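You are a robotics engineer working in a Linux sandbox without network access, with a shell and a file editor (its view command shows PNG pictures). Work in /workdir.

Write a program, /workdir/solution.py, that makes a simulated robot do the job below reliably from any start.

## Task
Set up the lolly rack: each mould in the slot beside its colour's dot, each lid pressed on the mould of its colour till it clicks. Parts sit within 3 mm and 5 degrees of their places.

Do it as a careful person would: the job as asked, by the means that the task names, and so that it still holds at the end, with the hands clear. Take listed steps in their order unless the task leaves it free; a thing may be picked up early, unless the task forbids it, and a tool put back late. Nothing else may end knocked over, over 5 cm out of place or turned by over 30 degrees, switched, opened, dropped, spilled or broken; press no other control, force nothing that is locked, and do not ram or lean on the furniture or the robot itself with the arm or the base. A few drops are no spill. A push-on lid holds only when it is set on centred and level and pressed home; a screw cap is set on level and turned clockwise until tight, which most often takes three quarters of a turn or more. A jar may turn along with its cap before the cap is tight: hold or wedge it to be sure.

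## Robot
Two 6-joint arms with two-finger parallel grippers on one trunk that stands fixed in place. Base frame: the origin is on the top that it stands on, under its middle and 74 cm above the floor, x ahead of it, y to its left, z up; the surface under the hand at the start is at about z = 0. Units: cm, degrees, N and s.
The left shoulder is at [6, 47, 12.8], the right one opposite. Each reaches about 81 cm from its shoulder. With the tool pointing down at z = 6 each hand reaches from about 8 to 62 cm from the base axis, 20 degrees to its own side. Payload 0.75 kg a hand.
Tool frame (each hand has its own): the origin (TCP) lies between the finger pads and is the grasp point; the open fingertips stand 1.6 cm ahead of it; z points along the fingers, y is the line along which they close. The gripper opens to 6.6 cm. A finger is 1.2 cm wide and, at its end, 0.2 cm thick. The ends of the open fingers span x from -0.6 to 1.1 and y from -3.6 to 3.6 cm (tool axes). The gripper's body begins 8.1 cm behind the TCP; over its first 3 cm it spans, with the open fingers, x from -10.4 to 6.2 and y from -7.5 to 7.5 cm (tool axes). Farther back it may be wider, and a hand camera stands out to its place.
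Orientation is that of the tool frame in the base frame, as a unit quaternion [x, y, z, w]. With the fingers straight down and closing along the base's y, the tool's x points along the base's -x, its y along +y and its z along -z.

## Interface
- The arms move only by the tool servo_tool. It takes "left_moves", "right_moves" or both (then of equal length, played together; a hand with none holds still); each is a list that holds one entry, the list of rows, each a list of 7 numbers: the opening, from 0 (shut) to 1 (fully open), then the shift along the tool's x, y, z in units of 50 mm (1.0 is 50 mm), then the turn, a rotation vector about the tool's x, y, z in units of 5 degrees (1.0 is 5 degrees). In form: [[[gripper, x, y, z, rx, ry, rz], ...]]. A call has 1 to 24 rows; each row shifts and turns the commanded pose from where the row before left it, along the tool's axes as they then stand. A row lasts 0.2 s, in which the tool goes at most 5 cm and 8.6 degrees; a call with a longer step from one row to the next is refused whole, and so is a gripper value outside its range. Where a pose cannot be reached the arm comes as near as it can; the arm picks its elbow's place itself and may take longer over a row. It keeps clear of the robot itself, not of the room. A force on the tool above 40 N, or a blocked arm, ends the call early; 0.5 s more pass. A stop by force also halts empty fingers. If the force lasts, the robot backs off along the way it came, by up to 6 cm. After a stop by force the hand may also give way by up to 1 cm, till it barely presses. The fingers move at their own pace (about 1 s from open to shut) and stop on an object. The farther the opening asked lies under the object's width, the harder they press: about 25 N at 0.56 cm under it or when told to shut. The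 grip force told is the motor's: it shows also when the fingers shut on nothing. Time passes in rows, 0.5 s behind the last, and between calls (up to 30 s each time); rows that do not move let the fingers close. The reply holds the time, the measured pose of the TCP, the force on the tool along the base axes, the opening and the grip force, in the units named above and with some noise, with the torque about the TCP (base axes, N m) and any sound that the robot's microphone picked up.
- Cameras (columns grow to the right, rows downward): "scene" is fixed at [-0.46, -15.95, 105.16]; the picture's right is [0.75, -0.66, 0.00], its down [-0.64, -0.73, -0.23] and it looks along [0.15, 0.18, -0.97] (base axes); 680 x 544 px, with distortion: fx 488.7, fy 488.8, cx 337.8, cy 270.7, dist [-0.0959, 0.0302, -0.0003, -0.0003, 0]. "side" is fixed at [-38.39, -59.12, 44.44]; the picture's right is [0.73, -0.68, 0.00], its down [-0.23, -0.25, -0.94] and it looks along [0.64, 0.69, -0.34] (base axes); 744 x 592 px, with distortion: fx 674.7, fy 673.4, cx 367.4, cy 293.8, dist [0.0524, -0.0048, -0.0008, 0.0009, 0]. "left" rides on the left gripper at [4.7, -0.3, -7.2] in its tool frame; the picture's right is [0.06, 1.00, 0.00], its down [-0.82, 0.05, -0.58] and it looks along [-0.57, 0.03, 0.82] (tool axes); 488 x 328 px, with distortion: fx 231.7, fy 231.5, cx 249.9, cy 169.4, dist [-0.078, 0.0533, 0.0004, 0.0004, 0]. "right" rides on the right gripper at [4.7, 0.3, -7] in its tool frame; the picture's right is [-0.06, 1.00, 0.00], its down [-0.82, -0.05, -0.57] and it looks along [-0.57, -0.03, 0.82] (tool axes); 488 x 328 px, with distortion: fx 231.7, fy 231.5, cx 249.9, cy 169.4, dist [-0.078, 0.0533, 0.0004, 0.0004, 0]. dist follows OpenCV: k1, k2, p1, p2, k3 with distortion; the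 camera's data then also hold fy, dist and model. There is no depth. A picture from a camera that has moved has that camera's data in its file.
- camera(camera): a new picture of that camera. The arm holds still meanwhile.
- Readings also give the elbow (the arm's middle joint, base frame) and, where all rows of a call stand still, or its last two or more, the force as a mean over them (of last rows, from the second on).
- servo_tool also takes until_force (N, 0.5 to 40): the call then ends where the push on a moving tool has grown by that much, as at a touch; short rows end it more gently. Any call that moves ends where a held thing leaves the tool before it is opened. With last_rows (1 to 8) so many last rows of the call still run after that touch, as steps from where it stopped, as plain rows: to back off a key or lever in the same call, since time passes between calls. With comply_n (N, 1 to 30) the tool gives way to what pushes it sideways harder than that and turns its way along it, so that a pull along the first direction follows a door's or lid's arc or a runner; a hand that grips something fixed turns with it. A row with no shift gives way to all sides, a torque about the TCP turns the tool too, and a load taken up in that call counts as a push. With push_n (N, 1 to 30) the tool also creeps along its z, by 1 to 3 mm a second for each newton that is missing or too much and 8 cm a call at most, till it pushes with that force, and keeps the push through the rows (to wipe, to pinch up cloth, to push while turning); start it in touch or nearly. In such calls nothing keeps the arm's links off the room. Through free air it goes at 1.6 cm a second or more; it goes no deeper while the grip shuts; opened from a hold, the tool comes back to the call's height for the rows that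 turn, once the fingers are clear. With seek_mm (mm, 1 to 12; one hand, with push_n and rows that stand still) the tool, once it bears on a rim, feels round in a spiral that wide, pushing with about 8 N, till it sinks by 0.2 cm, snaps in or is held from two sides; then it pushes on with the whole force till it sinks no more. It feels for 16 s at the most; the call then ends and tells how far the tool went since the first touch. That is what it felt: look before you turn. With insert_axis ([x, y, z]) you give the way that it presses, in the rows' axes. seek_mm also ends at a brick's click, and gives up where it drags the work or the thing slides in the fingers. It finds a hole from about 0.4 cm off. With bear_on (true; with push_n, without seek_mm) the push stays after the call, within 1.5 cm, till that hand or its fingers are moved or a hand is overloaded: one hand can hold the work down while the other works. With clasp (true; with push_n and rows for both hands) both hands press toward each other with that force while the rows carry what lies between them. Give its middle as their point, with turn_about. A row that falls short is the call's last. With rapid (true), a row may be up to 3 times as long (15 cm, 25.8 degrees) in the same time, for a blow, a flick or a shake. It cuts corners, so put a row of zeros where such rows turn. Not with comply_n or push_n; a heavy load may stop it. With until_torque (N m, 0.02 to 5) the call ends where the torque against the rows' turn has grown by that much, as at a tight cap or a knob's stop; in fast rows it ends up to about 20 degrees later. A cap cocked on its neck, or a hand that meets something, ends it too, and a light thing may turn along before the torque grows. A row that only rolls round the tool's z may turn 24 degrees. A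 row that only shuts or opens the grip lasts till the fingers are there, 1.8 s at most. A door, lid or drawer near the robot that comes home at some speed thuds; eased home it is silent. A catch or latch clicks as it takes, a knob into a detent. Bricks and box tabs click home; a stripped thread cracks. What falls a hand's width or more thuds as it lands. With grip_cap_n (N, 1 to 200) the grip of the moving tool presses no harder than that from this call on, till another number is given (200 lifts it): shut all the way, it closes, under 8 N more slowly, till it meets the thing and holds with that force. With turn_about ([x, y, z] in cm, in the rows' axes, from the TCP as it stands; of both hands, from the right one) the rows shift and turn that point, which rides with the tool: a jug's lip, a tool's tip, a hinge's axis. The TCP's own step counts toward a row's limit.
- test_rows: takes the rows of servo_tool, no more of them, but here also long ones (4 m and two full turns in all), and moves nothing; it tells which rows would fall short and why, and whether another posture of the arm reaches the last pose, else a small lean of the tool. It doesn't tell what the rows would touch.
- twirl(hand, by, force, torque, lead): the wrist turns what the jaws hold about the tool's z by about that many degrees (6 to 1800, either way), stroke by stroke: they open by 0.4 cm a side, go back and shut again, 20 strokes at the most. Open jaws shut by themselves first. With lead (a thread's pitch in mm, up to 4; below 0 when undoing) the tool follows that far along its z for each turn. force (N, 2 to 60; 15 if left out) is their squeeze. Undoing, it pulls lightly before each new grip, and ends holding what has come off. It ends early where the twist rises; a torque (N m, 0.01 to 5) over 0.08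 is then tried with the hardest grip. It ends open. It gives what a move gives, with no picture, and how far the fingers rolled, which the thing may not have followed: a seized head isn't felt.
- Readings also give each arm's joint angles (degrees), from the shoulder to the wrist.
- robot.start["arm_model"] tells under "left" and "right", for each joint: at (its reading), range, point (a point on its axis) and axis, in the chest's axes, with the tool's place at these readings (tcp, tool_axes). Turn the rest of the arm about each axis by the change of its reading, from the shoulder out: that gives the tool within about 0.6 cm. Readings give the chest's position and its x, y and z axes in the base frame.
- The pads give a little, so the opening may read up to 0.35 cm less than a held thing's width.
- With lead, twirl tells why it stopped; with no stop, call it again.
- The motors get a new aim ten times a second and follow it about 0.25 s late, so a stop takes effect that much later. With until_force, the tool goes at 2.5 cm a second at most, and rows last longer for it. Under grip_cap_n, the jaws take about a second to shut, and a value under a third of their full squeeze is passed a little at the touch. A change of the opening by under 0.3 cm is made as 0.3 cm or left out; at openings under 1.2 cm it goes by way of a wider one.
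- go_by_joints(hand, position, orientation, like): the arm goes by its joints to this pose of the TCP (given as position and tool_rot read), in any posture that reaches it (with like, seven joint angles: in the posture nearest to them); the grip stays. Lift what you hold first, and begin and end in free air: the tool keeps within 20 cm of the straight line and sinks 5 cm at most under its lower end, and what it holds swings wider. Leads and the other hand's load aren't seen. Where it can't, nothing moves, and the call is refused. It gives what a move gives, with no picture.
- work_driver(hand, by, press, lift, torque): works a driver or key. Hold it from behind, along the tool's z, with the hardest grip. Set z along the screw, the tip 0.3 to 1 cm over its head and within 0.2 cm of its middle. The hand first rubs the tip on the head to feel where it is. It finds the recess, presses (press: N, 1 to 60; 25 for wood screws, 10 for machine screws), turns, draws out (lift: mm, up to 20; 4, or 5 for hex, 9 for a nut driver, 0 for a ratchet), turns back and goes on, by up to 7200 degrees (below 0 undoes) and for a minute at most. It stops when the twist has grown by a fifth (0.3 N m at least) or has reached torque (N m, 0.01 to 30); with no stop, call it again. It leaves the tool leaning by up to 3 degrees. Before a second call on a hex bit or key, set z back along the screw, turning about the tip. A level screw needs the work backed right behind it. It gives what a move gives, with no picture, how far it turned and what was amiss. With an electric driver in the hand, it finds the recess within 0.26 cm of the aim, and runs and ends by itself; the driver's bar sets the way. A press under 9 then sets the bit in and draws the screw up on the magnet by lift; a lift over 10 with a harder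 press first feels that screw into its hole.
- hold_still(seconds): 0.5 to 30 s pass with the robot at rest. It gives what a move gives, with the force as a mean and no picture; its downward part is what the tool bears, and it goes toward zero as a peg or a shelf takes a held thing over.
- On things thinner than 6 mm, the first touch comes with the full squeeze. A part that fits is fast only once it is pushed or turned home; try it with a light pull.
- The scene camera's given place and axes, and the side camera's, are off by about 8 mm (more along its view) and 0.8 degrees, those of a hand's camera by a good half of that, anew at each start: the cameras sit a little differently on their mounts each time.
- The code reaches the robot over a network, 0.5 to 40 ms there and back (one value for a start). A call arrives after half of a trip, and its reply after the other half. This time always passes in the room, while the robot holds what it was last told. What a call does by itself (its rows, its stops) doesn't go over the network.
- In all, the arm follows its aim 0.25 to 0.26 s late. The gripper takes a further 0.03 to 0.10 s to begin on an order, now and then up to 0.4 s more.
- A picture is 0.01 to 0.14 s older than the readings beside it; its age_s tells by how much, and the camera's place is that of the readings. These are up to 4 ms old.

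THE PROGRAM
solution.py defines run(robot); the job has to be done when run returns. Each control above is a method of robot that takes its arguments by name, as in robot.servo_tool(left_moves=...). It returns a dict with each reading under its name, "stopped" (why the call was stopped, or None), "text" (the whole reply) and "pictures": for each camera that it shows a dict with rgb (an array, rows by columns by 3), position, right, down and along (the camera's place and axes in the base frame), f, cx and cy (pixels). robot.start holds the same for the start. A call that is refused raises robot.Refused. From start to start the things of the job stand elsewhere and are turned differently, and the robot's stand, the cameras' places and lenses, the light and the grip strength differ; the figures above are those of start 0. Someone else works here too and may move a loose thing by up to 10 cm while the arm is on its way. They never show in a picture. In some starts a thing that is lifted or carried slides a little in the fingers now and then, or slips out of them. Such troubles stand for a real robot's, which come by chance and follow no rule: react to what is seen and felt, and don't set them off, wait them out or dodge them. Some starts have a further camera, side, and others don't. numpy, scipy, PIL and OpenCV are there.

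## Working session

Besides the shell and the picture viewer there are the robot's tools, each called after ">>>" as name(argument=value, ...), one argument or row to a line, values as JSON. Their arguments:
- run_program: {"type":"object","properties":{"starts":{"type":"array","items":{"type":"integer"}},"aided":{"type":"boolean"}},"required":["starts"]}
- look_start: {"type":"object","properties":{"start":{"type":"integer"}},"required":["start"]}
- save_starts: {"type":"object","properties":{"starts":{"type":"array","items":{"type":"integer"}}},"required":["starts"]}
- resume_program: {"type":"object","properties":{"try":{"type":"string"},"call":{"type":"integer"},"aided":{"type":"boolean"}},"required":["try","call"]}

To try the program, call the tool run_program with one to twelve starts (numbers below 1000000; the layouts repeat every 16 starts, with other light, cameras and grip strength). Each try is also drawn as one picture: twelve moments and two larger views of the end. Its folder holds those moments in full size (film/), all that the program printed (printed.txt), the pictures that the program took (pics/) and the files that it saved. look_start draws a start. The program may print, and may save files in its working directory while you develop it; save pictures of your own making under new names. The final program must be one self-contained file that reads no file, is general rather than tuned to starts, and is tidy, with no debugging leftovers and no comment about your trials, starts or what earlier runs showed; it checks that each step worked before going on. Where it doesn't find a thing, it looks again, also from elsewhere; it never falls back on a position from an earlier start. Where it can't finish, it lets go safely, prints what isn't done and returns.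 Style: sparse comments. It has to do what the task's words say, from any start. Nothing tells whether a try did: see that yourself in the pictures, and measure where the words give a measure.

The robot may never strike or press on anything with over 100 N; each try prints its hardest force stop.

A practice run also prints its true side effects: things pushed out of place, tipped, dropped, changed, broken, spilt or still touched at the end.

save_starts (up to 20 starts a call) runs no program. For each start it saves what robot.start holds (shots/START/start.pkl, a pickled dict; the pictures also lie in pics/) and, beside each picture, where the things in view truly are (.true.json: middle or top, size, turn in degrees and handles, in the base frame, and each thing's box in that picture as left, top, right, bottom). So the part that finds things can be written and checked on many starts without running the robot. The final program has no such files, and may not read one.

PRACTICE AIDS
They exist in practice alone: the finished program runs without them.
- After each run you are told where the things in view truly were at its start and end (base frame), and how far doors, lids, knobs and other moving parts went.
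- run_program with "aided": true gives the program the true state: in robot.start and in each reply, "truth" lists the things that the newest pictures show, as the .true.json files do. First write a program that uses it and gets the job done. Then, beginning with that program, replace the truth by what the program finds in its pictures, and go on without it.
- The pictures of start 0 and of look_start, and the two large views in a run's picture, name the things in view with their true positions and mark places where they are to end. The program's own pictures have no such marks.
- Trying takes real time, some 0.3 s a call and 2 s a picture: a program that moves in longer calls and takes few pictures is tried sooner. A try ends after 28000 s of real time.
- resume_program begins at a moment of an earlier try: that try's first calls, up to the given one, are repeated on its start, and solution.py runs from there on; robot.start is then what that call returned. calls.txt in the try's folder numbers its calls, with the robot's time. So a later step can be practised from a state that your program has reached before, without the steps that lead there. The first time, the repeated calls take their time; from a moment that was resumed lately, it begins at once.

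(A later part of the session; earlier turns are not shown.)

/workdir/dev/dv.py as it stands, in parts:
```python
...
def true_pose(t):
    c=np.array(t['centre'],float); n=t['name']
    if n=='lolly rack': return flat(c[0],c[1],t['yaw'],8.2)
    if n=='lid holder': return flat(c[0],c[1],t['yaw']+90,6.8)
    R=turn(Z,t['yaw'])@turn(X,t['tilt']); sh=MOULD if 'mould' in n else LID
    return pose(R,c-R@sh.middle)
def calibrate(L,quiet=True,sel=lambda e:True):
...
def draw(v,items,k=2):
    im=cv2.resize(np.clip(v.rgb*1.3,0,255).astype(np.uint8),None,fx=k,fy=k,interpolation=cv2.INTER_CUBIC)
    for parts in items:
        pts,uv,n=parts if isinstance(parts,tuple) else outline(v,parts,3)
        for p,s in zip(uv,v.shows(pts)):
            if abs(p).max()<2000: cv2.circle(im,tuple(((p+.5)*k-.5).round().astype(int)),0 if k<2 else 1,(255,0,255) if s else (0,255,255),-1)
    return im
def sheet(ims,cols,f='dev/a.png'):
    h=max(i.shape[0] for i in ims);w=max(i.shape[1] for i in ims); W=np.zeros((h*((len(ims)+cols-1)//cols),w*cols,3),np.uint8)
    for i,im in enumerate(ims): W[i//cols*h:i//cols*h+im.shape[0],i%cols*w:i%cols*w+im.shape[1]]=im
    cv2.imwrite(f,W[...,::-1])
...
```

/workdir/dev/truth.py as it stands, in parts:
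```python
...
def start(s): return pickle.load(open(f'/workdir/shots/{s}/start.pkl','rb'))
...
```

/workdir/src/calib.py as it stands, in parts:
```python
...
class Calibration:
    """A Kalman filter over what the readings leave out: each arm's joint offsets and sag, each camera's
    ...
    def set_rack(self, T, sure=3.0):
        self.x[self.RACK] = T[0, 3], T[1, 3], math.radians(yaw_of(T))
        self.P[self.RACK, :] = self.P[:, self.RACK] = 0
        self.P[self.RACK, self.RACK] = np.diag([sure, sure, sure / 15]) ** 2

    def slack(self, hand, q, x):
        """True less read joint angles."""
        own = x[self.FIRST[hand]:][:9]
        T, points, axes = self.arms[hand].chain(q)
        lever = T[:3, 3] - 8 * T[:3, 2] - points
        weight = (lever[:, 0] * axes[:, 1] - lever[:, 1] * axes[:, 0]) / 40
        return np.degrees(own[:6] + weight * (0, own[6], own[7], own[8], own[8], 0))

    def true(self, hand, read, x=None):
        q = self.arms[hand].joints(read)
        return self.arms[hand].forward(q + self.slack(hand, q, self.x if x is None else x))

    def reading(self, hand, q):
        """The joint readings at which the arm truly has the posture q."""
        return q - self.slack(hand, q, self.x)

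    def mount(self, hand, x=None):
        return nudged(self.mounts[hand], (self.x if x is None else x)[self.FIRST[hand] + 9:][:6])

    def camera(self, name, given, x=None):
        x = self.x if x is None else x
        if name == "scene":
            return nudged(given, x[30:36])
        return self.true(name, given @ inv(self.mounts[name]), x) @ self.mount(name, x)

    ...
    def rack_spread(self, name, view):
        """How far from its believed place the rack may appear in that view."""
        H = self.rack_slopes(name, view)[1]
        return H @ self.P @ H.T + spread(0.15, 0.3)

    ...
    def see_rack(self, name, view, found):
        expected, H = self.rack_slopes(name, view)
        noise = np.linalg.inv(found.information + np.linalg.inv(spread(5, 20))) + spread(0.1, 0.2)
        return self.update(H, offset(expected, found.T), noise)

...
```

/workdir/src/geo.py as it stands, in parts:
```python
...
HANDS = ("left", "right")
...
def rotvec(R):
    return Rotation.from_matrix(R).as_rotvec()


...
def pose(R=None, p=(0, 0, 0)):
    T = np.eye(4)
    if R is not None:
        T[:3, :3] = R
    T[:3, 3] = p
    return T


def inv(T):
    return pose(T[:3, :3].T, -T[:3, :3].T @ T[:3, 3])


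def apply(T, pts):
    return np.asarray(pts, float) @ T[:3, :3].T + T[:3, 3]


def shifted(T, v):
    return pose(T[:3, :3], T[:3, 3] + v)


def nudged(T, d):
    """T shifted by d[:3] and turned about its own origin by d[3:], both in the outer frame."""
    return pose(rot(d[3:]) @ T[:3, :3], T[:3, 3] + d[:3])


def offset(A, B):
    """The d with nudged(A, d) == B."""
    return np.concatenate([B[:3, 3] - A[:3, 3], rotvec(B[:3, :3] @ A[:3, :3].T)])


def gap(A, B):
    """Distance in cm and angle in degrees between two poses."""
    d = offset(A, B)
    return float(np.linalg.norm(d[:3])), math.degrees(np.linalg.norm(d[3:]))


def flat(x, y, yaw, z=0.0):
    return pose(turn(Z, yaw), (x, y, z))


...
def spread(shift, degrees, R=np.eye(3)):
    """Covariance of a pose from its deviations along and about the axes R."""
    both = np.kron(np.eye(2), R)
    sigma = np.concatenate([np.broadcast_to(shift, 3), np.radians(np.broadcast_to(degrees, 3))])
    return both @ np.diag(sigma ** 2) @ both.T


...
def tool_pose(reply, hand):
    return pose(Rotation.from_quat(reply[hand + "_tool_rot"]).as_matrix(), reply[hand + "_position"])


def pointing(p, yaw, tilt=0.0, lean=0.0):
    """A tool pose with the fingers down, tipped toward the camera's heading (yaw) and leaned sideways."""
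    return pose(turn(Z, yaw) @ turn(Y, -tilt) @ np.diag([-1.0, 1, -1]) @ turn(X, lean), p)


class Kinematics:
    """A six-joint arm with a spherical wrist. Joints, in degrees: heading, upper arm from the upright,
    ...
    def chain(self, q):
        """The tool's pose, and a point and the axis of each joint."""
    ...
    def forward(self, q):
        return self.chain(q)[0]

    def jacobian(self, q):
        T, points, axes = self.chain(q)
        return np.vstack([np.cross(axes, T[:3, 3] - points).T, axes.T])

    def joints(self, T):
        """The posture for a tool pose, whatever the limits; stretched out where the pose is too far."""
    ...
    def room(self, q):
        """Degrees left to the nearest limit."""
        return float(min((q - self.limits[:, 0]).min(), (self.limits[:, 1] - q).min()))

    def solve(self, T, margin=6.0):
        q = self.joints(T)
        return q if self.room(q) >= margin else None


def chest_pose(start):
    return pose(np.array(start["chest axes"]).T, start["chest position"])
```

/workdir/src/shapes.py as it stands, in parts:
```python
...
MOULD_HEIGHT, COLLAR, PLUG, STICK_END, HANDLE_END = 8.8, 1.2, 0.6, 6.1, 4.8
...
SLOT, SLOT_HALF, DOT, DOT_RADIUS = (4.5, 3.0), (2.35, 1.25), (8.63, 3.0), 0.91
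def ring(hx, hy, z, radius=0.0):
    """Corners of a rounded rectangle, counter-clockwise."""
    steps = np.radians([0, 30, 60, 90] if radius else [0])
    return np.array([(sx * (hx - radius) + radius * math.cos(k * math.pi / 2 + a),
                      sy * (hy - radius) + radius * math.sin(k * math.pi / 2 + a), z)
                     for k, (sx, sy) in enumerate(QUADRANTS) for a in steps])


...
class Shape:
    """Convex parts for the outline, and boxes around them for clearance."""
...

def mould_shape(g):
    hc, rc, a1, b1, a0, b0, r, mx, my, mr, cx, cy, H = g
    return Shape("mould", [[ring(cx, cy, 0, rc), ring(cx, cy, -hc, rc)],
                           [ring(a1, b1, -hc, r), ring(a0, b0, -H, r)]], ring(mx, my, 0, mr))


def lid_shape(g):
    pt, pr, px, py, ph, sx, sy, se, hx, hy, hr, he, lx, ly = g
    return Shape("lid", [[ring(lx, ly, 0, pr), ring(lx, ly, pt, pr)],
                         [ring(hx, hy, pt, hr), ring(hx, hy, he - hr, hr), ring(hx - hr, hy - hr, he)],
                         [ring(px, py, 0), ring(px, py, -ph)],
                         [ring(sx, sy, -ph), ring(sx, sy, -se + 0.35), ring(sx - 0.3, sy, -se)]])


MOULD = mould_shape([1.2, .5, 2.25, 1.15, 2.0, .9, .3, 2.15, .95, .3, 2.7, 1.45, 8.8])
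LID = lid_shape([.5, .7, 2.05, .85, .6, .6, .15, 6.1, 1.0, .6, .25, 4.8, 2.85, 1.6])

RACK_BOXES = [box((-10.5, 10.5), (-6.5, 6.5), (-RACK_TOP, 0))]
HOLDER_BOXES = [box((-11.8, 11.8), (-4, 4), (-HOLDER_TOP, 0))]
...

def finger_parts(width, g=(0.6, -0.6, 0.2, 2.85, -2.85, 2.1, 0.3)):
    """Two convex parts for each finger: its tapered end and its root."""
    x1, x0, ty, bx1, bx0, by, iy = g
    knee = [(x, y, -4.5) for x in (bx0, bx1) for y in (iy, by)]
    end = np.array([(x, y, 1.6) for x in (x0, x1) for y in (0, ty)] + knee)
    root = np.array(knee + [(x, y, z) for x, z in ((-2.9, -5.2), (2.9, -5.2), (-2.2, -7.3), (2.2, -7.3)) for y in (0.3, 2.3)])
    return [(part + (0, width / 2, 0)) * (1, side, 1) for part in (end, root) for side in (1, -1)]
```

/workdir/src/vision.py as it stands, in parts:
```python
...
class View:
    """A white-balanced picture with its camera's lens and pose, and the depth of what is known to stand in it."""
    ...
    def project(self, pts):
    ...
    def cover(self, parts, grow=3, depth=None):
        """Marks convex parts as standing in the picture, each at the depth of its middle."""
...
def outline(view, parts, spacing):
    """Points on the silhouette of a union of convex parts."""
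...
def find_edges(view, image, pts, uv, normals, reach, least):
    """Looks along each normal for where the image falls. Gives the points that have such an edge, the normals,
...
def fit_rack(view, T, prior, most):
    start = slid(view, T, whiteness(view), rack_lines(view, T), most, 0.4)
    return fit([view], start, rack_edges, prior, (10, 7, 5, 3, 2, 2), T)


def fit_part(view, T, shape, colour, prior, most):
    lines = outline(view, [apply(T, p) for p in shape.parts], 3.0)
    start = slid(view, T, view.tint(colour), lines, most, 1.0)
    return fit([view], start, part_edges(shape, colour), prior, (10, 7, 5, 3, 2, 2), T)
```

View /workdir/dev/a.png

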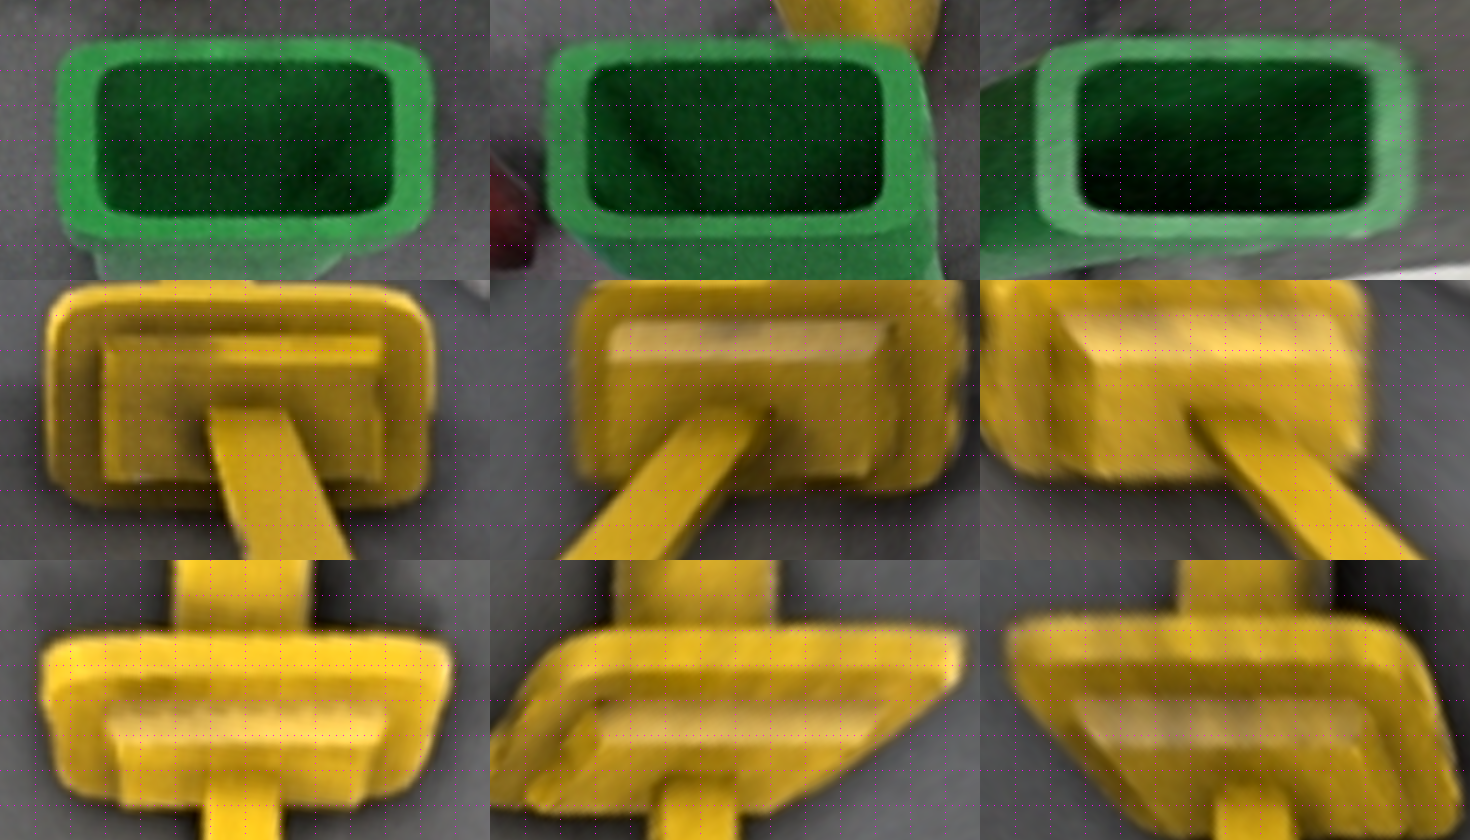

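```bash
cd /workdir; python3 - <<'E'
s=open('src/shapes.py').read()
s=s.replace("MOULD = mould_shape([1.2, .5, 2.25, 1.15, 2.0, .9, .3, 2.15, .95, .3, 2.7, 1.45, 8.8])","MOULD = mould_shape([1.2, .67, 2.28, 1.17, 2.05, 1.07, .5, 2.13, 1.1, .5, 2.7, 1.43, 8.8])")
s=s.replace("LID = lid_shape([.5, .7, 2.05, .85, .6, .6, .15, 6.1, 1.0, .6, .25, 4.8, 2.85, 1.6])","LID = lid_shape([.48, .75, 1.98, .88, .6, .56, .15, 6.08, 1.0, .58, .28, 4.8, 2.87, 1.6])")
open('src/shapes.py','w').write(s)
E
cat > dev/fi1.py <<'E'
from dv import *
obs=[]
for r in('runs/003_start11','runs/004_start3'):
    L=pickle.load(open(r+'/log.pkl','rb')); C=calibrate(L,True,lambda e:'rack' in e['tag'] or e['tag'][0] in '0-48')
    for h in HANDS:
        V=[]
        for e in L['log']:
            if e['cam']==h and (len(V)<5 or 'finger' in e['tag']) and e['tag']!='finger 0':
                v=View(e['pic']); v.T=C.mount(h); v.w=e['read'][h+'_grip_width']; V.append(v)
        obs.append([V,np.eye(4)])
g0=np.array([0.6,-0.6,0.2,2.85,-2.85,2.1,0.3]); g=g0.copy()
def E(v,T,reach):
    pts,uv,n=outline(v,[apply(T,p) for p in finger_parts(v.w,g)[:2]],3); k=apply(inv(T),pts)[:,2]>-2
    return find_edges(v,-np.log(v.hsv[...,2]+20),pts[k],uv[k],n[k],reach,.15)
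for it in range(6):
    M=[]
    for i,o in enumerate(obs):
        o[1]=T=fit(o[0],o[1],E,spread(.15,.1),(10,6,3) if it<2 else (3,),np.eye(4)).T
        for v in o[0]:
            pts,nn,d,w,_=E(v,T,8 if it<3 else 3); P=apply(inv(T),pts); V=np.vstack(finger_parts(v.w,g)[:2]); pid=np.arange(16)//8
            I,J=np.nonzero((pid[:,None]==pid[None])&(np.arange(len(V))[:,None]<np.arange(len(V))))
            e=V[J]-V[I]; t=np.clip(((P[:,None]-V[I])*e).sum(2)/((e*e).sum(1)+1e-9),0,1); k=np.linalg.norm(V[I]+t[...,None]*e-P[:,None],axis=2).argmin(1)
            M.append((i,v,I[k],J[k],t[np.arange(len(k)),k],v.project(pts)+d[:,None]*nn,nn))
    def res(x):
        R=[]
        for i,v,a,b,t,Ee,nn in M:
            V=np.vstack(finger_parts(v.w,x[:7])[:2]); R.append(((v.project(apply(nudged(obs[i][1],x[7+6*i:][:6]),V[a]+t[:,None]*(V[b]-V[a])))-Ee)*nn).sum(1)/.7)
        R=np.concatenate(R); R=np.sign(R)*np.sqrt(np.log1p(R*R))*.3
        return np.r_[R,np.concatenate([offset(np.eye(4),nudged(o[1],x[7+6*i:][:6]))/np.r_[.1,.1,.1,.003,.003,.003] for i,o in enumerate(obs)]),(x[:7]-g0)/.3]
    r=optimize.least_squares(res,np.r_[g,np.zeros(24)],max_nfev=10); g=r.x[:7]
    for i,o in enumerate(obs): o[1]=nudged(o[1],r.x[7+6*i:][:6])
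print(g)
ims=[]
for V,T in obs:
    d=offset(np.eye(4),T); print(d[:3],np.degrees(d[3:]))
    for v in (V[0],V[-2]): ims.append(draw(v,[[apply(T,p) for p in finger_parts(v.w,g)]],1.6)[120:])
sheet(ims[2:],2)
E
python3 dev/fi1.py
```

```text
[ 0.83 -0.16  0.19  2.08 -2.34  2.69  0.59]
[-0.05 -0.09 -0.  ] [ 0.06  0.01 -0.05]
[ 0.24  0.12 -0.05] [ 0.07  0.01 -0.21]
[-0.17  0.09  0.24] [-0.06  0.07  0.28]
[ 0.03 -0.12  0.05] [-0.03 -0.09  0.04]
```

View /workdir/dev/a.png

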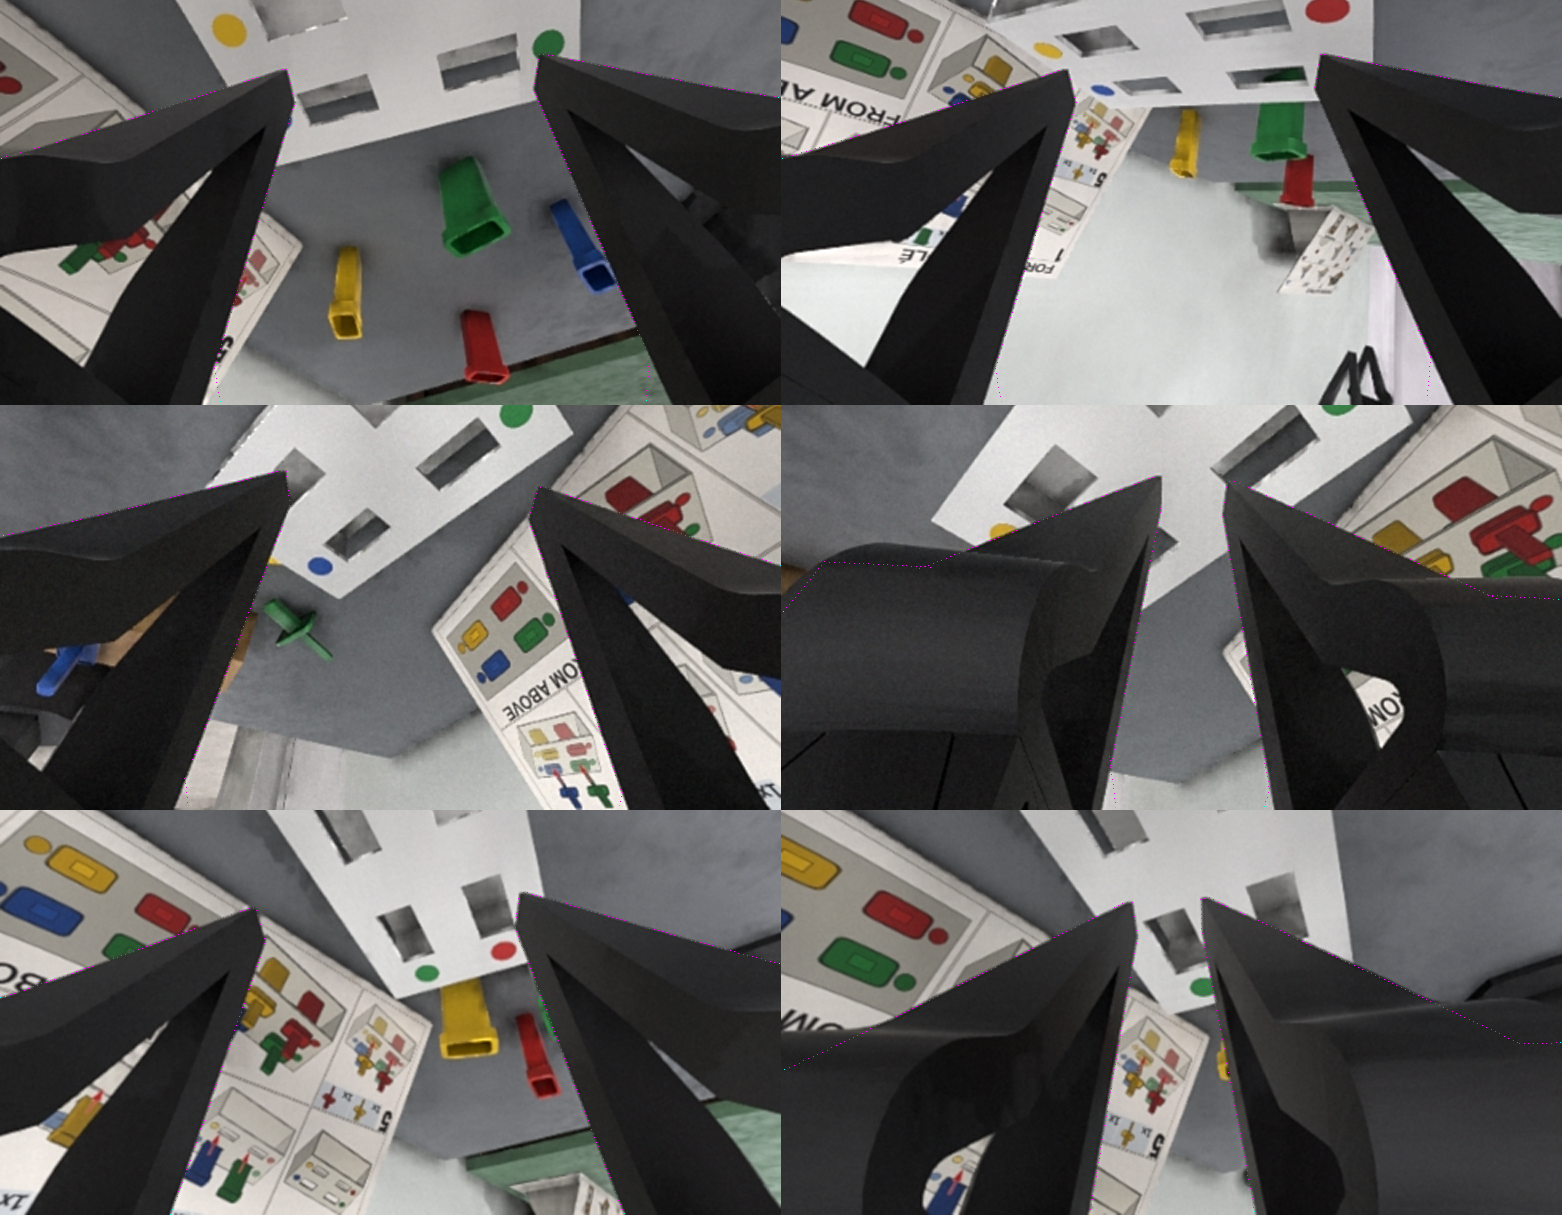

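```bash
cd /workdir; cat > solution.py <<'E'
import sys,pickle; sys.path[:0]=['/workdir/src','/workdir/dev']
from geo import *
np.set_printoptions(suppress=True,linewidth=200,precision=2)
def run(robot):
  rng=np.random.default_rng(0); out=[]
  for h,sg in(('left',1),('right',-1)):
    k=Kinematics(robot.start['arm_model'][h],chest_pose(robot.start))
    st={}
    def sync(T):
        r=robot.go_by_joints(hand=h,position=list(map(float,T[:3,3])),orientation=list(map(float,Rotation.from_matrix(T[:3,:3]).as_quat()))); st['T']=T
    def play(Q):
        rows=[];P=st['T']
        for q in Q:
            T=k.forward(q); D=inv(P)@T; rows.append([1.]+list(map(float,D[:3,3]/5))+list(map(float,np.degrees(rotvec(D[:3,:3]))/5))); P=T
        r=robot.servo_tool(**{h+'_moves':[rows]}); st['T']=P
        return k.joints(tool_pose(r,h)),r
    H=np.array([.2,1.0,.45,.3,.35,.4])
    for p,yaw in(([30,sg*20,22],-sg*30),([28,sg*2,19],-sg*60)):
      T0=pointing(p,yaw); sync(shifted(T0,[0,0,2])); q0=k.joints(T0); down=np.sign(q0-k.joints(shifted(T0,[0,0,2]))); down[[0,3,5]]=1
      for mode in('back1','back2','dither','pulse'):
        for trial in range(3):
            q=q0+rng.uniform(-1,1,6); T=k.forward(q); bias=np.zeros(6); E=[]
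            last=down.copy()
            for it in range(5):
                c=q+bias
                if mode=='back1': Q=[c-down*(H+.6)]*2+[c+down*H]
                if mode=='back2': Q=[c-down*(H+1)]*2+[c,c+down*H]
                if mode=='dither': Q=[c+down*(H+.2)*a for a in(-1.8,-1.8,1.5,1.5,-1.25,-1.25,1.05,1.05,-.9,-.9,.75,.75,-.6,-.6,0)]
                if mode=='pulse':
                    if it==0: Q=[c-down*(H+.6)]*2+[c+down*H]*2+[c]
                    else: Q=[c+np.where(np.abs(e)>.07,-np.sign(e)*H,0)]*2+[c]
                m,r=play(Q); e=m-q; bias-=e*(.8 if mode!='pulse' or it==0 else .5); d=offset(T,k.forward(m)); E.append(np.r_[np.hypot(*d[:2]),abs(d[2])]*10)
                out.append((h,mode,it,q,Q,m))
            print(h,p,mode,np.array(E).T.round(1).tolist(),bias)
  pickle.dump(out,open('fr.pkl','wb'))
E
```

```text
(no output)
```

>>> run_program(
  starts=[11],
)

```text
start 11: the program crashed; ended at 108 s after 62 calls; force stops 0; side effects: none; picture: runs/007_start11/film.png
truly, at the start (base frame, cm): lolly rack middle [28.1, 1.9, 4.1], turned -16.0 degrees; red mould middle [41.2, 45.5, 4.4], turned -52.0 degrees; yellow mould middle [48.2, 24.6, 4.4], turned 63.0 degrees; green mould middle [31.1, 19.6, 4.4], turned -173.0 degrees; blue mould middle [23.7, 31.6, 4.4], turned 95.0 degrees; red lid middle [33.5, -19.4, 1.8], turned 138.0 degrees; yellow lid middle [24.7, -17.0, 1.8], turned -85.0 degrees; green lid middle [49.0, -27.5, 1.8], turned 163.0 degrees; blue lid middle [31.3, -32.9, 6.8], turned -90.0 degrees; lid holder middle [34.3, -32.8, 3.4], turned -90.0 degrees; leaflet middle [60.9, -1.7, 13.3], turned -90.0 degrees
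truly, at the end (base frame, cm): lolly rack middle [28.1, 1.9, 4.1], turned -16.0 degrees; red mould middle [41.2, 45.5, 4.4], turned -52.0 degrees; yellow mould middle [48.2, 24.6, 4.4], turned 63.0 degrees; green mould middle [31.1, 19.6, 4.4], turned -173.0 degrees; blue mould middle [23.7, 31.6, 4.4], turned 95.0 degrees; red lid middle [33.5, -19.4, 1.8], turned 138.0 degrees; yellow lid middle [24.7, -17.0, 1.8], turned -85.0 degrees; green lid middle [49.0, -27.5, 1.8], turned 163.0 degrees; blue lid middle [31.3, -32.9, 6.8], turned -90.0 degrees; lid holder middle [34.3, -32.8, 3.4], turned -90.0 degrees; leaflet middle [60.9, -1.7, 13.3], turned -90.0 degrees
left [30, 20, 22] back1 [[1.3, 0.4, 1.0, 0.3, 0.5], [7.9, 1.5, 0.6, 0.9, 0.9]] [-0.06 -1.01 -0.34 -0.23  0.15 -0.27]
left [30, 20, 22] back1 [[2.9, 0.7, 1.3, 0.6, 1.7], [8.8, 1.7, 0.8, 0.1, 0.5]] [ 0.04 -1.04 -0.39 -0.15  0.19 -0.12]
left [30, 20, 22] back1 [[1.6, 0.7, 0.2, 0.3, 0.4], [8.8, 1.3, 1.7, 1.0, 0.5]] [ 0.09 -0.95 -0.41 -0.28  0.16  0.1 ]
left [30, 20, 22] back2 [[1.7, 1.0, 0.8, 0.9, 0.7], [8.3, 1.6, 0.5, 0.2, 0.4]] [ 0.   -1.09 -0.2  -0.26  0.09  0.02]
left [30, 20, 22] back2 [[1.3, 0.3, 0.3, 1.1, 0.2], [8.5, 0.0, 0.7, 0.4, 0.4]] [-0.12 -0.91 -0.35 -0.26  0.17 -0.38]
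left [30, 20, 22] back2 [[2.2, 0.6, 1.2, 0.9, 0.5], [7.6, 1.2, 0.3, 0.2, 0.7]] [-0.16 -1.13 -0.2  -0.13  0.1  -0.08]
left [30, 20, 22] dither [[1.1, 1.1, 0.6, 1.4, 0.7], [9.4, 0.4, 0.3, 0.2, 0.3]] [-0.02 -0.95 -0.46  0.05 -0.    0.21]
left [30, 20, 22] dither [[0.9, 1.8, 0.2, 0.5, 0.9], [9.1, 0.0, 0.3, 0.8, 2.1]] [-0.03 -0.83 -0.25  0.05 -0.24 -0.12]
left [30, 20, 22] dither [[0.5, 1.3, 0.8, 0.3, 1.6], [6.9, 1.8, 1.0, 0.7, 0.9]] [ 0.09 -0.95 -0.13  0.02 -0.39  0.28]
left [30, 20, 22] pulse [[1.6, 0.6, 0.6, 0.2, 0.6], [8.9, 1.0, 0.6, 0.5, 1.0]] [-0.09 -1.12 -0.09 -0.05 -0.1   0.04]
left [30, 20, 22] pulse [[1.6, 1.4, 0.7, 1.0, 1.1], [8.8, 1.5, 1.0, 0.4, 0.8]] [-0.09 -0.86 -0.4   0.09 -0.12 -0.01]
left [30, 20, 22] pulse [[0.9, 0.8, 0.1, 0.1, 0.3], [8.0, 2.1, 0.3, 0.3, 0.1]] [-0.09 -1.08 -0.21  0.04 -0.07 -0.1 ]
Traceback (most recent call last):
  File "solution.py", line 19, in run
    T0=pointing(p,yaw); sync(shifted(T0,[0,0,2])); q0=k.joints(T0); down=np.sign(q0-k.joints(shifted(T0,[0,0,2]))); down[[0,3,5]]=1
                        ~~~~^^^^^^^^^^^^^^^^^^^^^
  File "solution.py", line 10, in sync
    r=robot.go_by_joints(hand=h,position=list(map(float,T[:3,3])),orientation=list(map(float,Rotation.from_matrix(T[:3,:3]).as_quat()))); st['T']=T
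Refused: it found no way there; nothing moved
```

```bash
cd /workdir; python3 - <<'E'
s=open('src/shapes.py').read()
i=s.index("def mould_shape"); j=s.index("RACK_BOXES")
s=s[:i]+'''MOULD = Shape("mould", [[ring(2.7, 1.43, 0, 0.67), ring(2.7, 1.43, -COLLAR, 0.67)],
                        [ring(2.28, 1.17, -COLLAR, 0.5), ring(2.05, 1.07, -MOULD_HEIGHT, 0.5)]], ring(2.13, 1.1, 0, 0.5))
LID = Shape("lid", [[ring(2.87, 1.6, 0, 0.75), ring(2.87, 1.6, 0.48, 0.75)],
                    [ring(1.0, 0.58, 0.48, 0.28), ring(1.0, 0.58, 4.52, 0.28), ring(0.72, 0.3, HANDLE_END)],
                    [ring(1.98, 0.88, 0), ring(1.98, 0.88, -PLUG)],
                    [ring(0.56, 0.15, -PLUG), ring(0.56, 0.15, -5.75), ring(0.26, 0.15, -STICK_END)]])

'''+s[j:]
i=s.index("def finger_parts")
s=s[:i]+'''def finger_parts(width):
    """The fingers as the hand camera sees them: the two tapered ends, then the two roots."""
    knee = [(x, y, -4.5) for x in (-2.34, 2.08) for y in (0.59, 2.69)]
    end = np.array([(x, y, 1.6) for x in (-0.16, 0.83) for y in (0, 0.19)] + knee)
    root = np.array([(x, y, z) for xs, z in (((-2.3, 2.6), -3.8), ((-2.6, 3.15), -5.0), ((-2, 2.5), -7.3))
                     for x in xs for y in (0.5, 2.4)])
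    return [(part + (0, width / 2, 0)) * (1, side, 1) for part in (end, root) for side in (1, -1)]
'''
open('src/shapes.py','w').write(s)
s=open('src/calib.py').read()
s=s.replace('''        T, points, axes = self.arms[hand].chain(q)
        lever = T[:3, 3] - 8 * T[:3, 2] - points
        weight = (lever[:, 0] * axes[:, 1] - lever[:, 1] * axes[:, 0]) / 40
        return np.degrees(own[:6] + weight * (0, own[6], own[7], own[8], own[8], 0))''','''        return np.degrees(own[:6] + self.arms[hand].load(q) * (0, own[6], own[7], own[8], own[8], 0))''')
open('src/calib.py','w').write(s)
s=open('src/geo.py').read()
s=s.replace('''    def jacobian(self, q):
        T, points, axes = self.chain(q)
        return np.vstack([np.cross(axes, T[:3, 3] - points).T, axes.T])
''','''    def load(self, q):
        """The lever of the hand's weight about each joint, in units of 40 cm."""
        T, points, axes = self.chain(q)
        lever = T[:3, 3] - 8 * T[:3, 2] - points
        return (lever[:, 0] * axes[:, 1] - lever[:, 1] * axes[:, 0]) / 40
''')
open('src/geo.py','w').write(s)
E
cat > src/arm.py <<'E'
from calib import *


class Trouble(Exception):
    """A step did not work out."""


class Arm:
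    """Moves one arm in terms of its true posture, making up for the sag and the friction of its joints."""

    WIDEST = 6.6

    def __init__(self, robot, calibration, hand):
        self.robot, self.calibration, self.hand = robot, calibration, hand
        self.kin = calibration.arms[hand]
        self.reply = robot.start
        self.command, self.synced = tool_pose(robot.start, hand), False
        self.opening = self.width
        self.sounds = []
        # For each joint, command less reading = lag . (direction, direction * load, load, 1).
        self.lag = np.array([(0.2, 0, 0, 0), (0.5, 0.55, -1.1, 0), (0.35, 0.15, -0.4, 0),
                             (0.25, 0, 0, 0), (0.33, 0, 0, 0), (0.35, 0, 0, 0)], float)
        self.doubt = np.array([np.diag([0.15, s, 2 * s, 0.15]) ** 2 for s in (0.01, 0.2, 0.15, 0.2, 0.2, 0.01)])
        self.trim = np.zeros(6)

    @property
    def width(self):
        return self.reply[self.hand + "_grip_width"]

    @property
    def force(self):
        return np.array(self.reply.get(self.hand + "_mean force", self.reply[self.hand + "_ft_force"]))

    @property
    def read(self):
        return self.kin.joints(tool_pose(self.reply, self.hand))

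    @property
    def T(self):
        return self.calibration.true(self.hand, tool_pose(self.reply, self.hand))

    @property
    def q(self):
        return self.kin.joints(self.T)

    def terms(self, q, direction):
        load = self.kin.load(q)
        return np.stack([direction, direction * np.abs(load), load, np.ones(6)], 1)

    def aim(self, q, direction):
        """The commanded pose that brings the arm to the true posture q, its joints turning in these directions."""
        q = self.calibration.reading(self.hand, q)
        return self.kin.forward(q + (self.lag * self.terms(q, direction)).sum(1) + self.trim)

    def learn(self, direction, moved):
        read = self.read
        terms, seen = self.terms(read, direction), self.kin.joints(self.command) - read
        for j in np.flatnonzero(moved & (np.abs(seen) < 4)):
            gain = self.doubt[j] @ terms[j] / (terms[j] @ self.doubt[j] @ terms[j] + 0.2 ** 2)
            self.lag[j] += gain * (seen[j] - self.lag[j] @ terms[j])
            self.doubt[j] -= 0.9 * np.outer(gain, terms[j] @ self.doubt[j])

    def play(self, poses, **options):
        """Sends commanded poses as rows. Gives why the robot stopped early, or None."""
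        steps = []
        for T in poses:
            last = steps[-1] if steps else self.command
            far, turned = gap(last, T)
            count = max(1, math.ceil(max(far / 4.8, turned / 8.3)))
            steps += [nudged(last, offset(last, T) * (i + 1) / count) for i in range(count)]
        for first in range(0, len(steps), 24):
            rows = []
            for T in steps[first:first + 24]:
                step = inv(self.command) @ T
                rows.append([min(1.0, max(0.0, self.opening / self.WIDEST)), *map(float, step[:3, 3] / 5),
                             *map(float, np.degrees(rotvec(step[:3, :3])) / 5)])
                self.command = T
            self.reply = self.robot.servo_tool(**{self.hand + "_moves": [rows]}, **options)
            if self.reply["stopped"] or "push_n" in options:
                self.command, self.synced = self.aim(self.q, np.zeros(6)), False
                return self.reply["stopped"]
        return None

    def sync(self):
        """After a stop the robot's own command is unknown; an absolute move to where the hand is restores it."""
        if self.synced:
            return
        T = self.aim(self.q, np.zeros(6))
        try:
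            self.reply = self.robot.go_by_joints(
                hand=self.hand, position=[float(v) for v in T[:3, 3]], like=self.reply[self.hand + "_joint angles"],
                orientation=[float(v) for v in Rotation.from_matrix(T[:3, :3]).as_quat()])
        except self.robot.Refused:
            return
        self.command, self.synced = T, True

    def follow(self, path, pace=3.5, **options):
        """Goes through true postures, straight in the joints between them, by at most pace cm a row."""
        points, last = [self.q], self.q
        for q in path:
            far, turned = gap(self.kin.forward(last), self.kin.forward(q))
            count = max(1, math.ceil(max(far / pace, turned / (2 * pace), np.abs(q - last).max() / (2 * pace + 1))))
            points += [last + (q - last) * (i + 1) / count for i in range(count)]
            last = q
        steps = np.diff(points, axis=0)
        directions = np.clip(steps / 0.12, -1, 1)
        self.trim = np.zeros(6)
        stopped = self.play([self.aim(q, d) for q, d in zip(points[1:], directions)], **options)
        if not stopped:
            tail = steps[-4:]
            if self.synced:
                self.learn(directions[-1], (np.abs(tail.sum(0)) > 1.5) & (np.abs(np.sign(tail).sum(0)) == len(tail)))
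        return stopped

    def straight(self, T, pace=1.0, **options):
        start = self.T
        far, turned = gap(start, T)
        count = max(1, math.ceil(max(far / pace, turned / (3 * pace))))
        return self.follow([self.kin.joints(nudged(start, offset(start, T) * (i + 1) / count)) for i in range(count)],
                           2 * pace, **options)

    def settle(self, T, within=0.1, tries=5, along=Z):
        """Nudges the joints till the tool is at T; an error along the given direction counts less."""
        q = self.kin.joints(T)
        for left in range(tries, -1, -1):
            d = offset(T, self.T)
            d[:3] -= 0.5 * along * (d[:3] @ along)
            if not left or (np.linalg.norm(d[:3]) < within and np.linalg.norm(d[3:]) < 0.12 * within + 0.003):
                return float(np.linalg.norm(d[:3]))
            miss = q - self.q
            if left < tries:
                self.trim = np.clip(self.trim + 0.6 * miss, -1.2, 1.2)
            pulse = self.aim(q, np.where(np.abs(miss) > 0.06, np.sign(miss), 0))
            if self.play([pulse, pulse, self.aim(q, np.zeros(6))]):
                raise Trouble("the %s arm was stopped" % self.hand)

    def set_jaws(self, opening, **options):
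        self.opening = opening
        self.play([self.command], **options)
        return self.width
E
cat > dev/ex.py <<'E'
from dv import *
from arm import *
class Ex:
    def __init__(s,robot):
        s.r=robot; s.C=Calibration(robot.start); s.A={h:Arm(robot,s.C,h) for h in HANDS}; s.log=[]; s.n=0
    def truth(s,n):
        for t in s.r.camera(camera='scene')['truth']:
            if t['name']==n: print('   truth',t); return true_pose(t)
    def view(s,h,tag=''):
        p=s.r.camera(camera=h); v=View(p['pictures'][h]); v.T=s.C.camera(h,v.given); s.log.append(dict(cam=h,tag=tag,pic=p['pictures'][h],read=s.A[h].reply,truth=p.get('truth'),T=v.T))
        v.tool=v.T@inv(s.C.mount(h)); v.cover([apply(v.tool,p) for p in finger_parts(s.A[h].width)],6,0); return v
    def go(s,h,T,**k):
        a=s.A[h]; q=a.kin.joints(T); 
        if a.kin.room(q)<3: print('LIMIT',h,q)
        r=a.follow([q],**k); d=offset(T,a.T); print('  go',h,d[:3],np.degrees(d[3:]),r)
    def rack(s,h):
        v=s.view(h,'rack'); S=s.C.rack_spread(h,v); f=fit_rack(v,s.C.rack,S*4,3*math.sqrt(S[0,0]+S[1,1])); d=offset(s.C.rack,f.T)
        print('  rack',f.matched,round(f.share,2),d[:3],np.degrees(d[3:]),f.matched>50 and f.share>.5 and s.C.see_rack(h,v,f))
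    def calib(s,h):
        base=-60 if h=='left' else 60
        for yaw,tilt,lean,d in [(0,10,0,16),(40,10,0,14),(0,40,15,16),(0,20,25,18),(0,20,-25,18),(-50,10,0,14),(0,10,0,12)]:
            P=pointing([0,0,0],base+yaw,tilt,lean); P[:3,3]=s.C.rack[:3,3]-P[:3,:3]@np.array([4.7-(d+7)*math.sin(.33),0,-7+(d+7)*math.cos(.33)])
            if s.A[h].kin.solve(P) is not None: s.go(h,P); s.rack(h)
    def part(s,h,T,n,prior=None,most=1.2):
        v=s.view(h,n); sh=MOULD if 'mould' in n else LID; f=fit_part(v,T,sh,n.split()[0],spread(.5,(.5,.5,4)) if prior is None else prior,most); d=offset(T,f.T); print('  part',n,f.matched,round(f.share,2),d[:3],np.degrees(d[3:]))
        s.n+=1; cv2.imwrite(f'fit{s.n:02d}.png',draw(v,[[apply(f.T,p) for p in sh.parts]])[...,::-1]); return f.T
    def save(s): pickle.dump(dict(start=s.r.start,log=s.log),open('log.pkl','wb'))
def brief(r,h): return ' | '.join(l for l in r['text'].split('\n') if not l.startswith(('chest','left' if h=='right' else 'right')) and 'joint' not in l and 'elbow' not in l)
E
cat > solution.py <<'E'
import sys; sys.path[:0]=['/workdir/src','/workdir/dev']
from ex import *
def run(robot):
    s=Ex(robot); TT={t['name']:true_pose(t) for t in robot.start['truth']}; s.C.set_rack(TT['lolly rack'],.3); L,R=s.A['left'],s.A['right']
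    park={'left':pointing([30,45,30],0),'right':pointing([30,-45,30],0)}
    for h in HANDS: s.A[h].sync(); s.go(h,park[h])
    for h in HANDS: s.calib(h); s.go(h,park[h])
    def best(a,Ts): return max(Ts,key=lambda T:min(a.kin.room(a.kin.joints(T)),25)-abs(a.kin.joints(T)[5])/100)
    slots={'blue':(1,1),'red':(-1,-1)}
    for c in slots:
        M=TT[c+' mould']; g=pose(np.diag([-1.,1,-1]),(0.3,0,0.2)); F=flat(0,0,180)
        M=best(L,[M@g,M@F@g])@inv(g)
        s.go('left',shifted(M@g,[0,0,10])); s.go('left',shifted(M@g,[0,0,5])); M=s.part('left',M,c+' mould'); L.set_jaws(4.5)
        L.straight(M@g); print(L.settle(M@g),offset(M@g,L.T)); print(L.set_jaws(0),brief(L.reply,'left'))
        held=inv(L.T)@M; L.straight(shifted(L.T,[0,0,12]),2); held2=inv(L.T)@s.part('left',L.T@held,c+' mould',spread(.3,3)); print(offset(held,held2)); held=held2
        S=s.C.rack@flat(SLOT[0]*slots[c][0],SLOT[1]*slots[c][1],0,COLLAR); S=best(L,[S@inv(held),S@F@inv(held)])@held
        s.go('left',shifted(S@inv(held),[0,0,10.5])); s.rack('left'); held2=inv(L.T)@s.part('left',L.T@held,c+' mould',spread(.3,3)); print(offset(held,held2)); held=held2
        S=s.C.rack@flat(SLOT[0]*slots[c][0],SLOT[1]*slots[c][1],0,COLLAR); S=best(L,[S@inv(held),S@F@inv(held)])@held
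        T=shifted(S@inv(held),[0,0,8.1]); L.straight(T); print(L.settle(T),brief(L.reply,'left'))
        for z in(6.5,4,2,.5):
            T=shifted(S@inv(held),[0,0,z]); print(L.straight(T,.7),offset(T,L.T),L.force)
        s.view('left'); L.set_jaws(4.2); L.straight(shifted(L.T,[0,0,7])); s.part('left',S,c+' mould'); s.truth(c+' mould'); print('slot',S[:3,3]); TT[c+' slot']=S
    s.go('left',park['left'])
    for c in slots:
        M=TT[c+' lid']; g=pose(np.diag([-1.,1,-1]),(0.3,0,2.8)); M=best(R,[M@g,M@F@g])@inv(g)
        s.go('right',shifted(M@g,[0,0,12])); s.go('right',shifted(M@g,[0,0,6])); M=s.part('right',M,c+' lid'); R.set_jaws(3)
        R.straight(M@g); print(R.settle(M@g),offset(M@g,R.T)); print(R.set_jaws(0),brief(R.reply,'right'))
        held=inv(R.T)@M; R.straight(shifted(R.T,[0,0,12]),1); held2=inv(R.T)@s.part('right',R.T@held,c+' lid',spread(.3,3)); print(offset(held,held2)); held=held2
        S=s.C.rack@flat(SLOT[0]*slots[c][0],SLOT[1]*slots[c][1],0,COLLAR); S=best(R,[S@inv(held),S@F@inv(held)])@held
        s.go('right',shifted(S@inv(held),[0,0,7.5])); s.rack('right'); held2=inv(R.T)@s.part('right',R.T@held,c+' lid',spread(.3,3)); print(offset(held,held2))
        S=s.C.rack@flat(SLOT[0]*slots[c][0],SLOT[1]*slots[c][1],0,COLLAR); S=best(R,[S@inv(held),S@F@inv(held)])@held
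        T=shifted(S@inv(held),[0,0,1.0]); R.straight(T); print(R.settle(T),brief(R.reply,'right')); s.view('right')
        T=S@inv(held); print(R.straight(T,.3),offset(T,R.T),brief(R.reply,'right'))
        for n in(10,20,30):
            print(n,R.play([R.command]*8,push_n=n),offset(T,R.T),brief(R.reply,'right'))
        s.view('right'); R.set_jaws(3); print(brief(R.reply,'right')); R.straight(shifted(R.T,[0,0,7])); R.sync(); s.part('right',S,c+' lid'); s.truth(c+' lid')
    s.go('right',park['right']); s.save()
E
```

```text
(no output)
```

>>> run_program(
  starts=[3],
  aided=true,
)

```text
start 3: the program crashed; ended at 138 s after 109 calls; force stops 1, the hardest at 40 N; side effects: lolly lid blue is still touched; picture: runs/008_start3/film.png
truly, at the start (base frame, cm): lolly rack middle [24.0, 5.9, 4.1], turned -103.0 degrees; red mould middle [28.3, 36.0, 4.4], turned -100.0 degrees; yellow mould middle [31.1, 24.1, 4.4], turned -26.0 degrees; green mould middle [22.5, 25.4, 4.4], turned -98.0 degrees; blue mould middle [20.2, 34.2, 4.4], turned 100.0 degrees; red lid middle [15.8, -26.1, 6.8], turned -89.0 degrees; yellow lid middle [18.9, -11.9, 1.8], turned 107.0 degrees; green lid middle [29.7, -20.4, 1.8], turned -108.0 degrees; blue lid middle [9.8, -26.2, 6.8], turned -89.0 degrees; leaflet middle [50.3, 9.1, 13.3], turned -81.0 degrees; lid holder middle [12.8, -26.1, 3.4], turned -89.0 degrees
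truly, at the end (base frame, cm): lolly rack middle [24.5, 7.6, 4.1], turned -104.0 degrees; red mould middle [22.3, 11.2, 10.3], turned -104.0 degrees; yellow mould middle [31.1, 24.1, 4.4], turned -26.0 degrees; green mould middle [22.5, 25.4, 4.4], turned -98.0 degrees; blue mould middle [26.5, 0.7, 10.5], turned 41.0 degrees; red lid middle [15.8, -26.1, 6.8], turned -89.0 degrees; yellow lid middle [18.9, -11.9, 1.8], turned 107.0 degrees; green lid middle [29.7, -20.4, 1.8], turned -108.0 degrees; blue lid middle [25.0, 0.8, 13.5], turned -103.0 degrees; leaflet middle [50.3, 9.1, 13.3], turned -81.0 degrees; lid holder middle [12.8, -26.1, 3.4], turned -89.0 degrees
37 -0.09  0.09] [ 0.87  2.68 -0.84]
[-0.03  0.38 -0.09  0.05  0.01  0.01]
  go left [ 0.13 -0.11 -0.45] [ 0.46  0.29 -0.05] None
  rack 136 0.64 [-0.04 -0.06 -0.06] [-0.08 -0.08  0.08] True
  part red mould 70 0.69 [-0.04 -0.23 -0.42] [-4.79  3.   -0.93]
[-0.23 -0.01  0.42  0.03 -0.09  0.01]
0.09777614135484164 clock: 102.4 | left_position: [21.15, 10.02, 18.3] | left_tool_rot: [0.774, 0.631, 0.039, 0.036] | left_ft_force: [0.2, -0.6, -0.8] | left_wrist_torque: [-0.06, -0.05, 0.0] | left_grip_width: 2.66 | left_grip_force: 33.4
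None [-0.09  0.16  0.65 -0.01 -0.01  0.01] [-3.2  4.1 24.9]
None [-0.13 -0.64  1.55 -0.05 -0.02 -0.01] [-1.2 -8.3 24.7]
None [-0.69 -1.19  1.84 -0.07 -0.01 -0.01] [ -4.  -13.6  27.5]
None [-0.28 -0.78  0.74 -0.04 -0.   -0.02] [ -3.6 -10.   25. ]
  part red mould 39 0.31 [ 0.36 -1.13 -0.25] [-0.3  -1.16  0.9 ]
   truth {'name': 'red mould', 'centre': [22.2, 11.4, 10.3], 'size': [5.4, 2.9, 8.8], 'yaw': -105.0, 'tilt': 56, 'foot_top_z': [5.6, 15.0]}
slot [21.59 11.12  9.4 ]
  go left [ 0.16  1.11 -2.77] [-5.45  0.11 -1.26] None
  go right [ 0.07 -0.17  0.08] [-0.06 -0.09 -0.16] None
  go right [-0.12 -0.15  0.04] [0.02 0.   0.27] None
  part blue lid 70 1.0 [-0.48  0.1  -0.01] [-0.04 -0.08 -0.09]
0.043867553683842146 [ 0.    0.04 -0.03  0.   -0.    0.  ]
1.08 clock: 125.7 | right_position: [9.24, -25.27, 10.37] | right_tool_rot: [0.728, -0.686, -0.014, -0.008] | right_ft_force: [0.5, 0.5, -0.2] | right_mean force: [-0.31, 0.26, -0.01] | right_wrist_torque: [0.02, 0.01, 0.0] | right_grip_width: 1.08 | right_grip_force: 32.4
  part blue lid 49 0.94 [-0.08  0.03 -0.06] [0.04 0.8  0.33]
[-0.04  0.08  0.06 -0.01 -0.   -0.01]
  go right [-0.23  0.09  0.13] [0.09 0.56 0.08] None
  rack 57 0.28 [0.43 0.78 0.7 ] [-0.13 -0.83 -0.97] False
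  part blue lid 33 0.63 [ 0.   -0.01  0.04] [ 0.29  1.25 -0.23]
[ 0.01 -0.   -0.04 -0.02  0.    0.  ]
Traceback (most recent call last):
  File "solution.py", line 32, in run
    T=shifted(S@inv(held),[0,0,1.0]); R.straight(T); print(R.settle(T),brief(R.reply,'right')); s.view('right')
                                                           ~~~~~~~~^^^
  File "/workdir/src/arm.py", line 135, in settle
    raise Trouble("the %s arm was stopped" % self.hand)
arm.Trouble: the right arm was stopped
```

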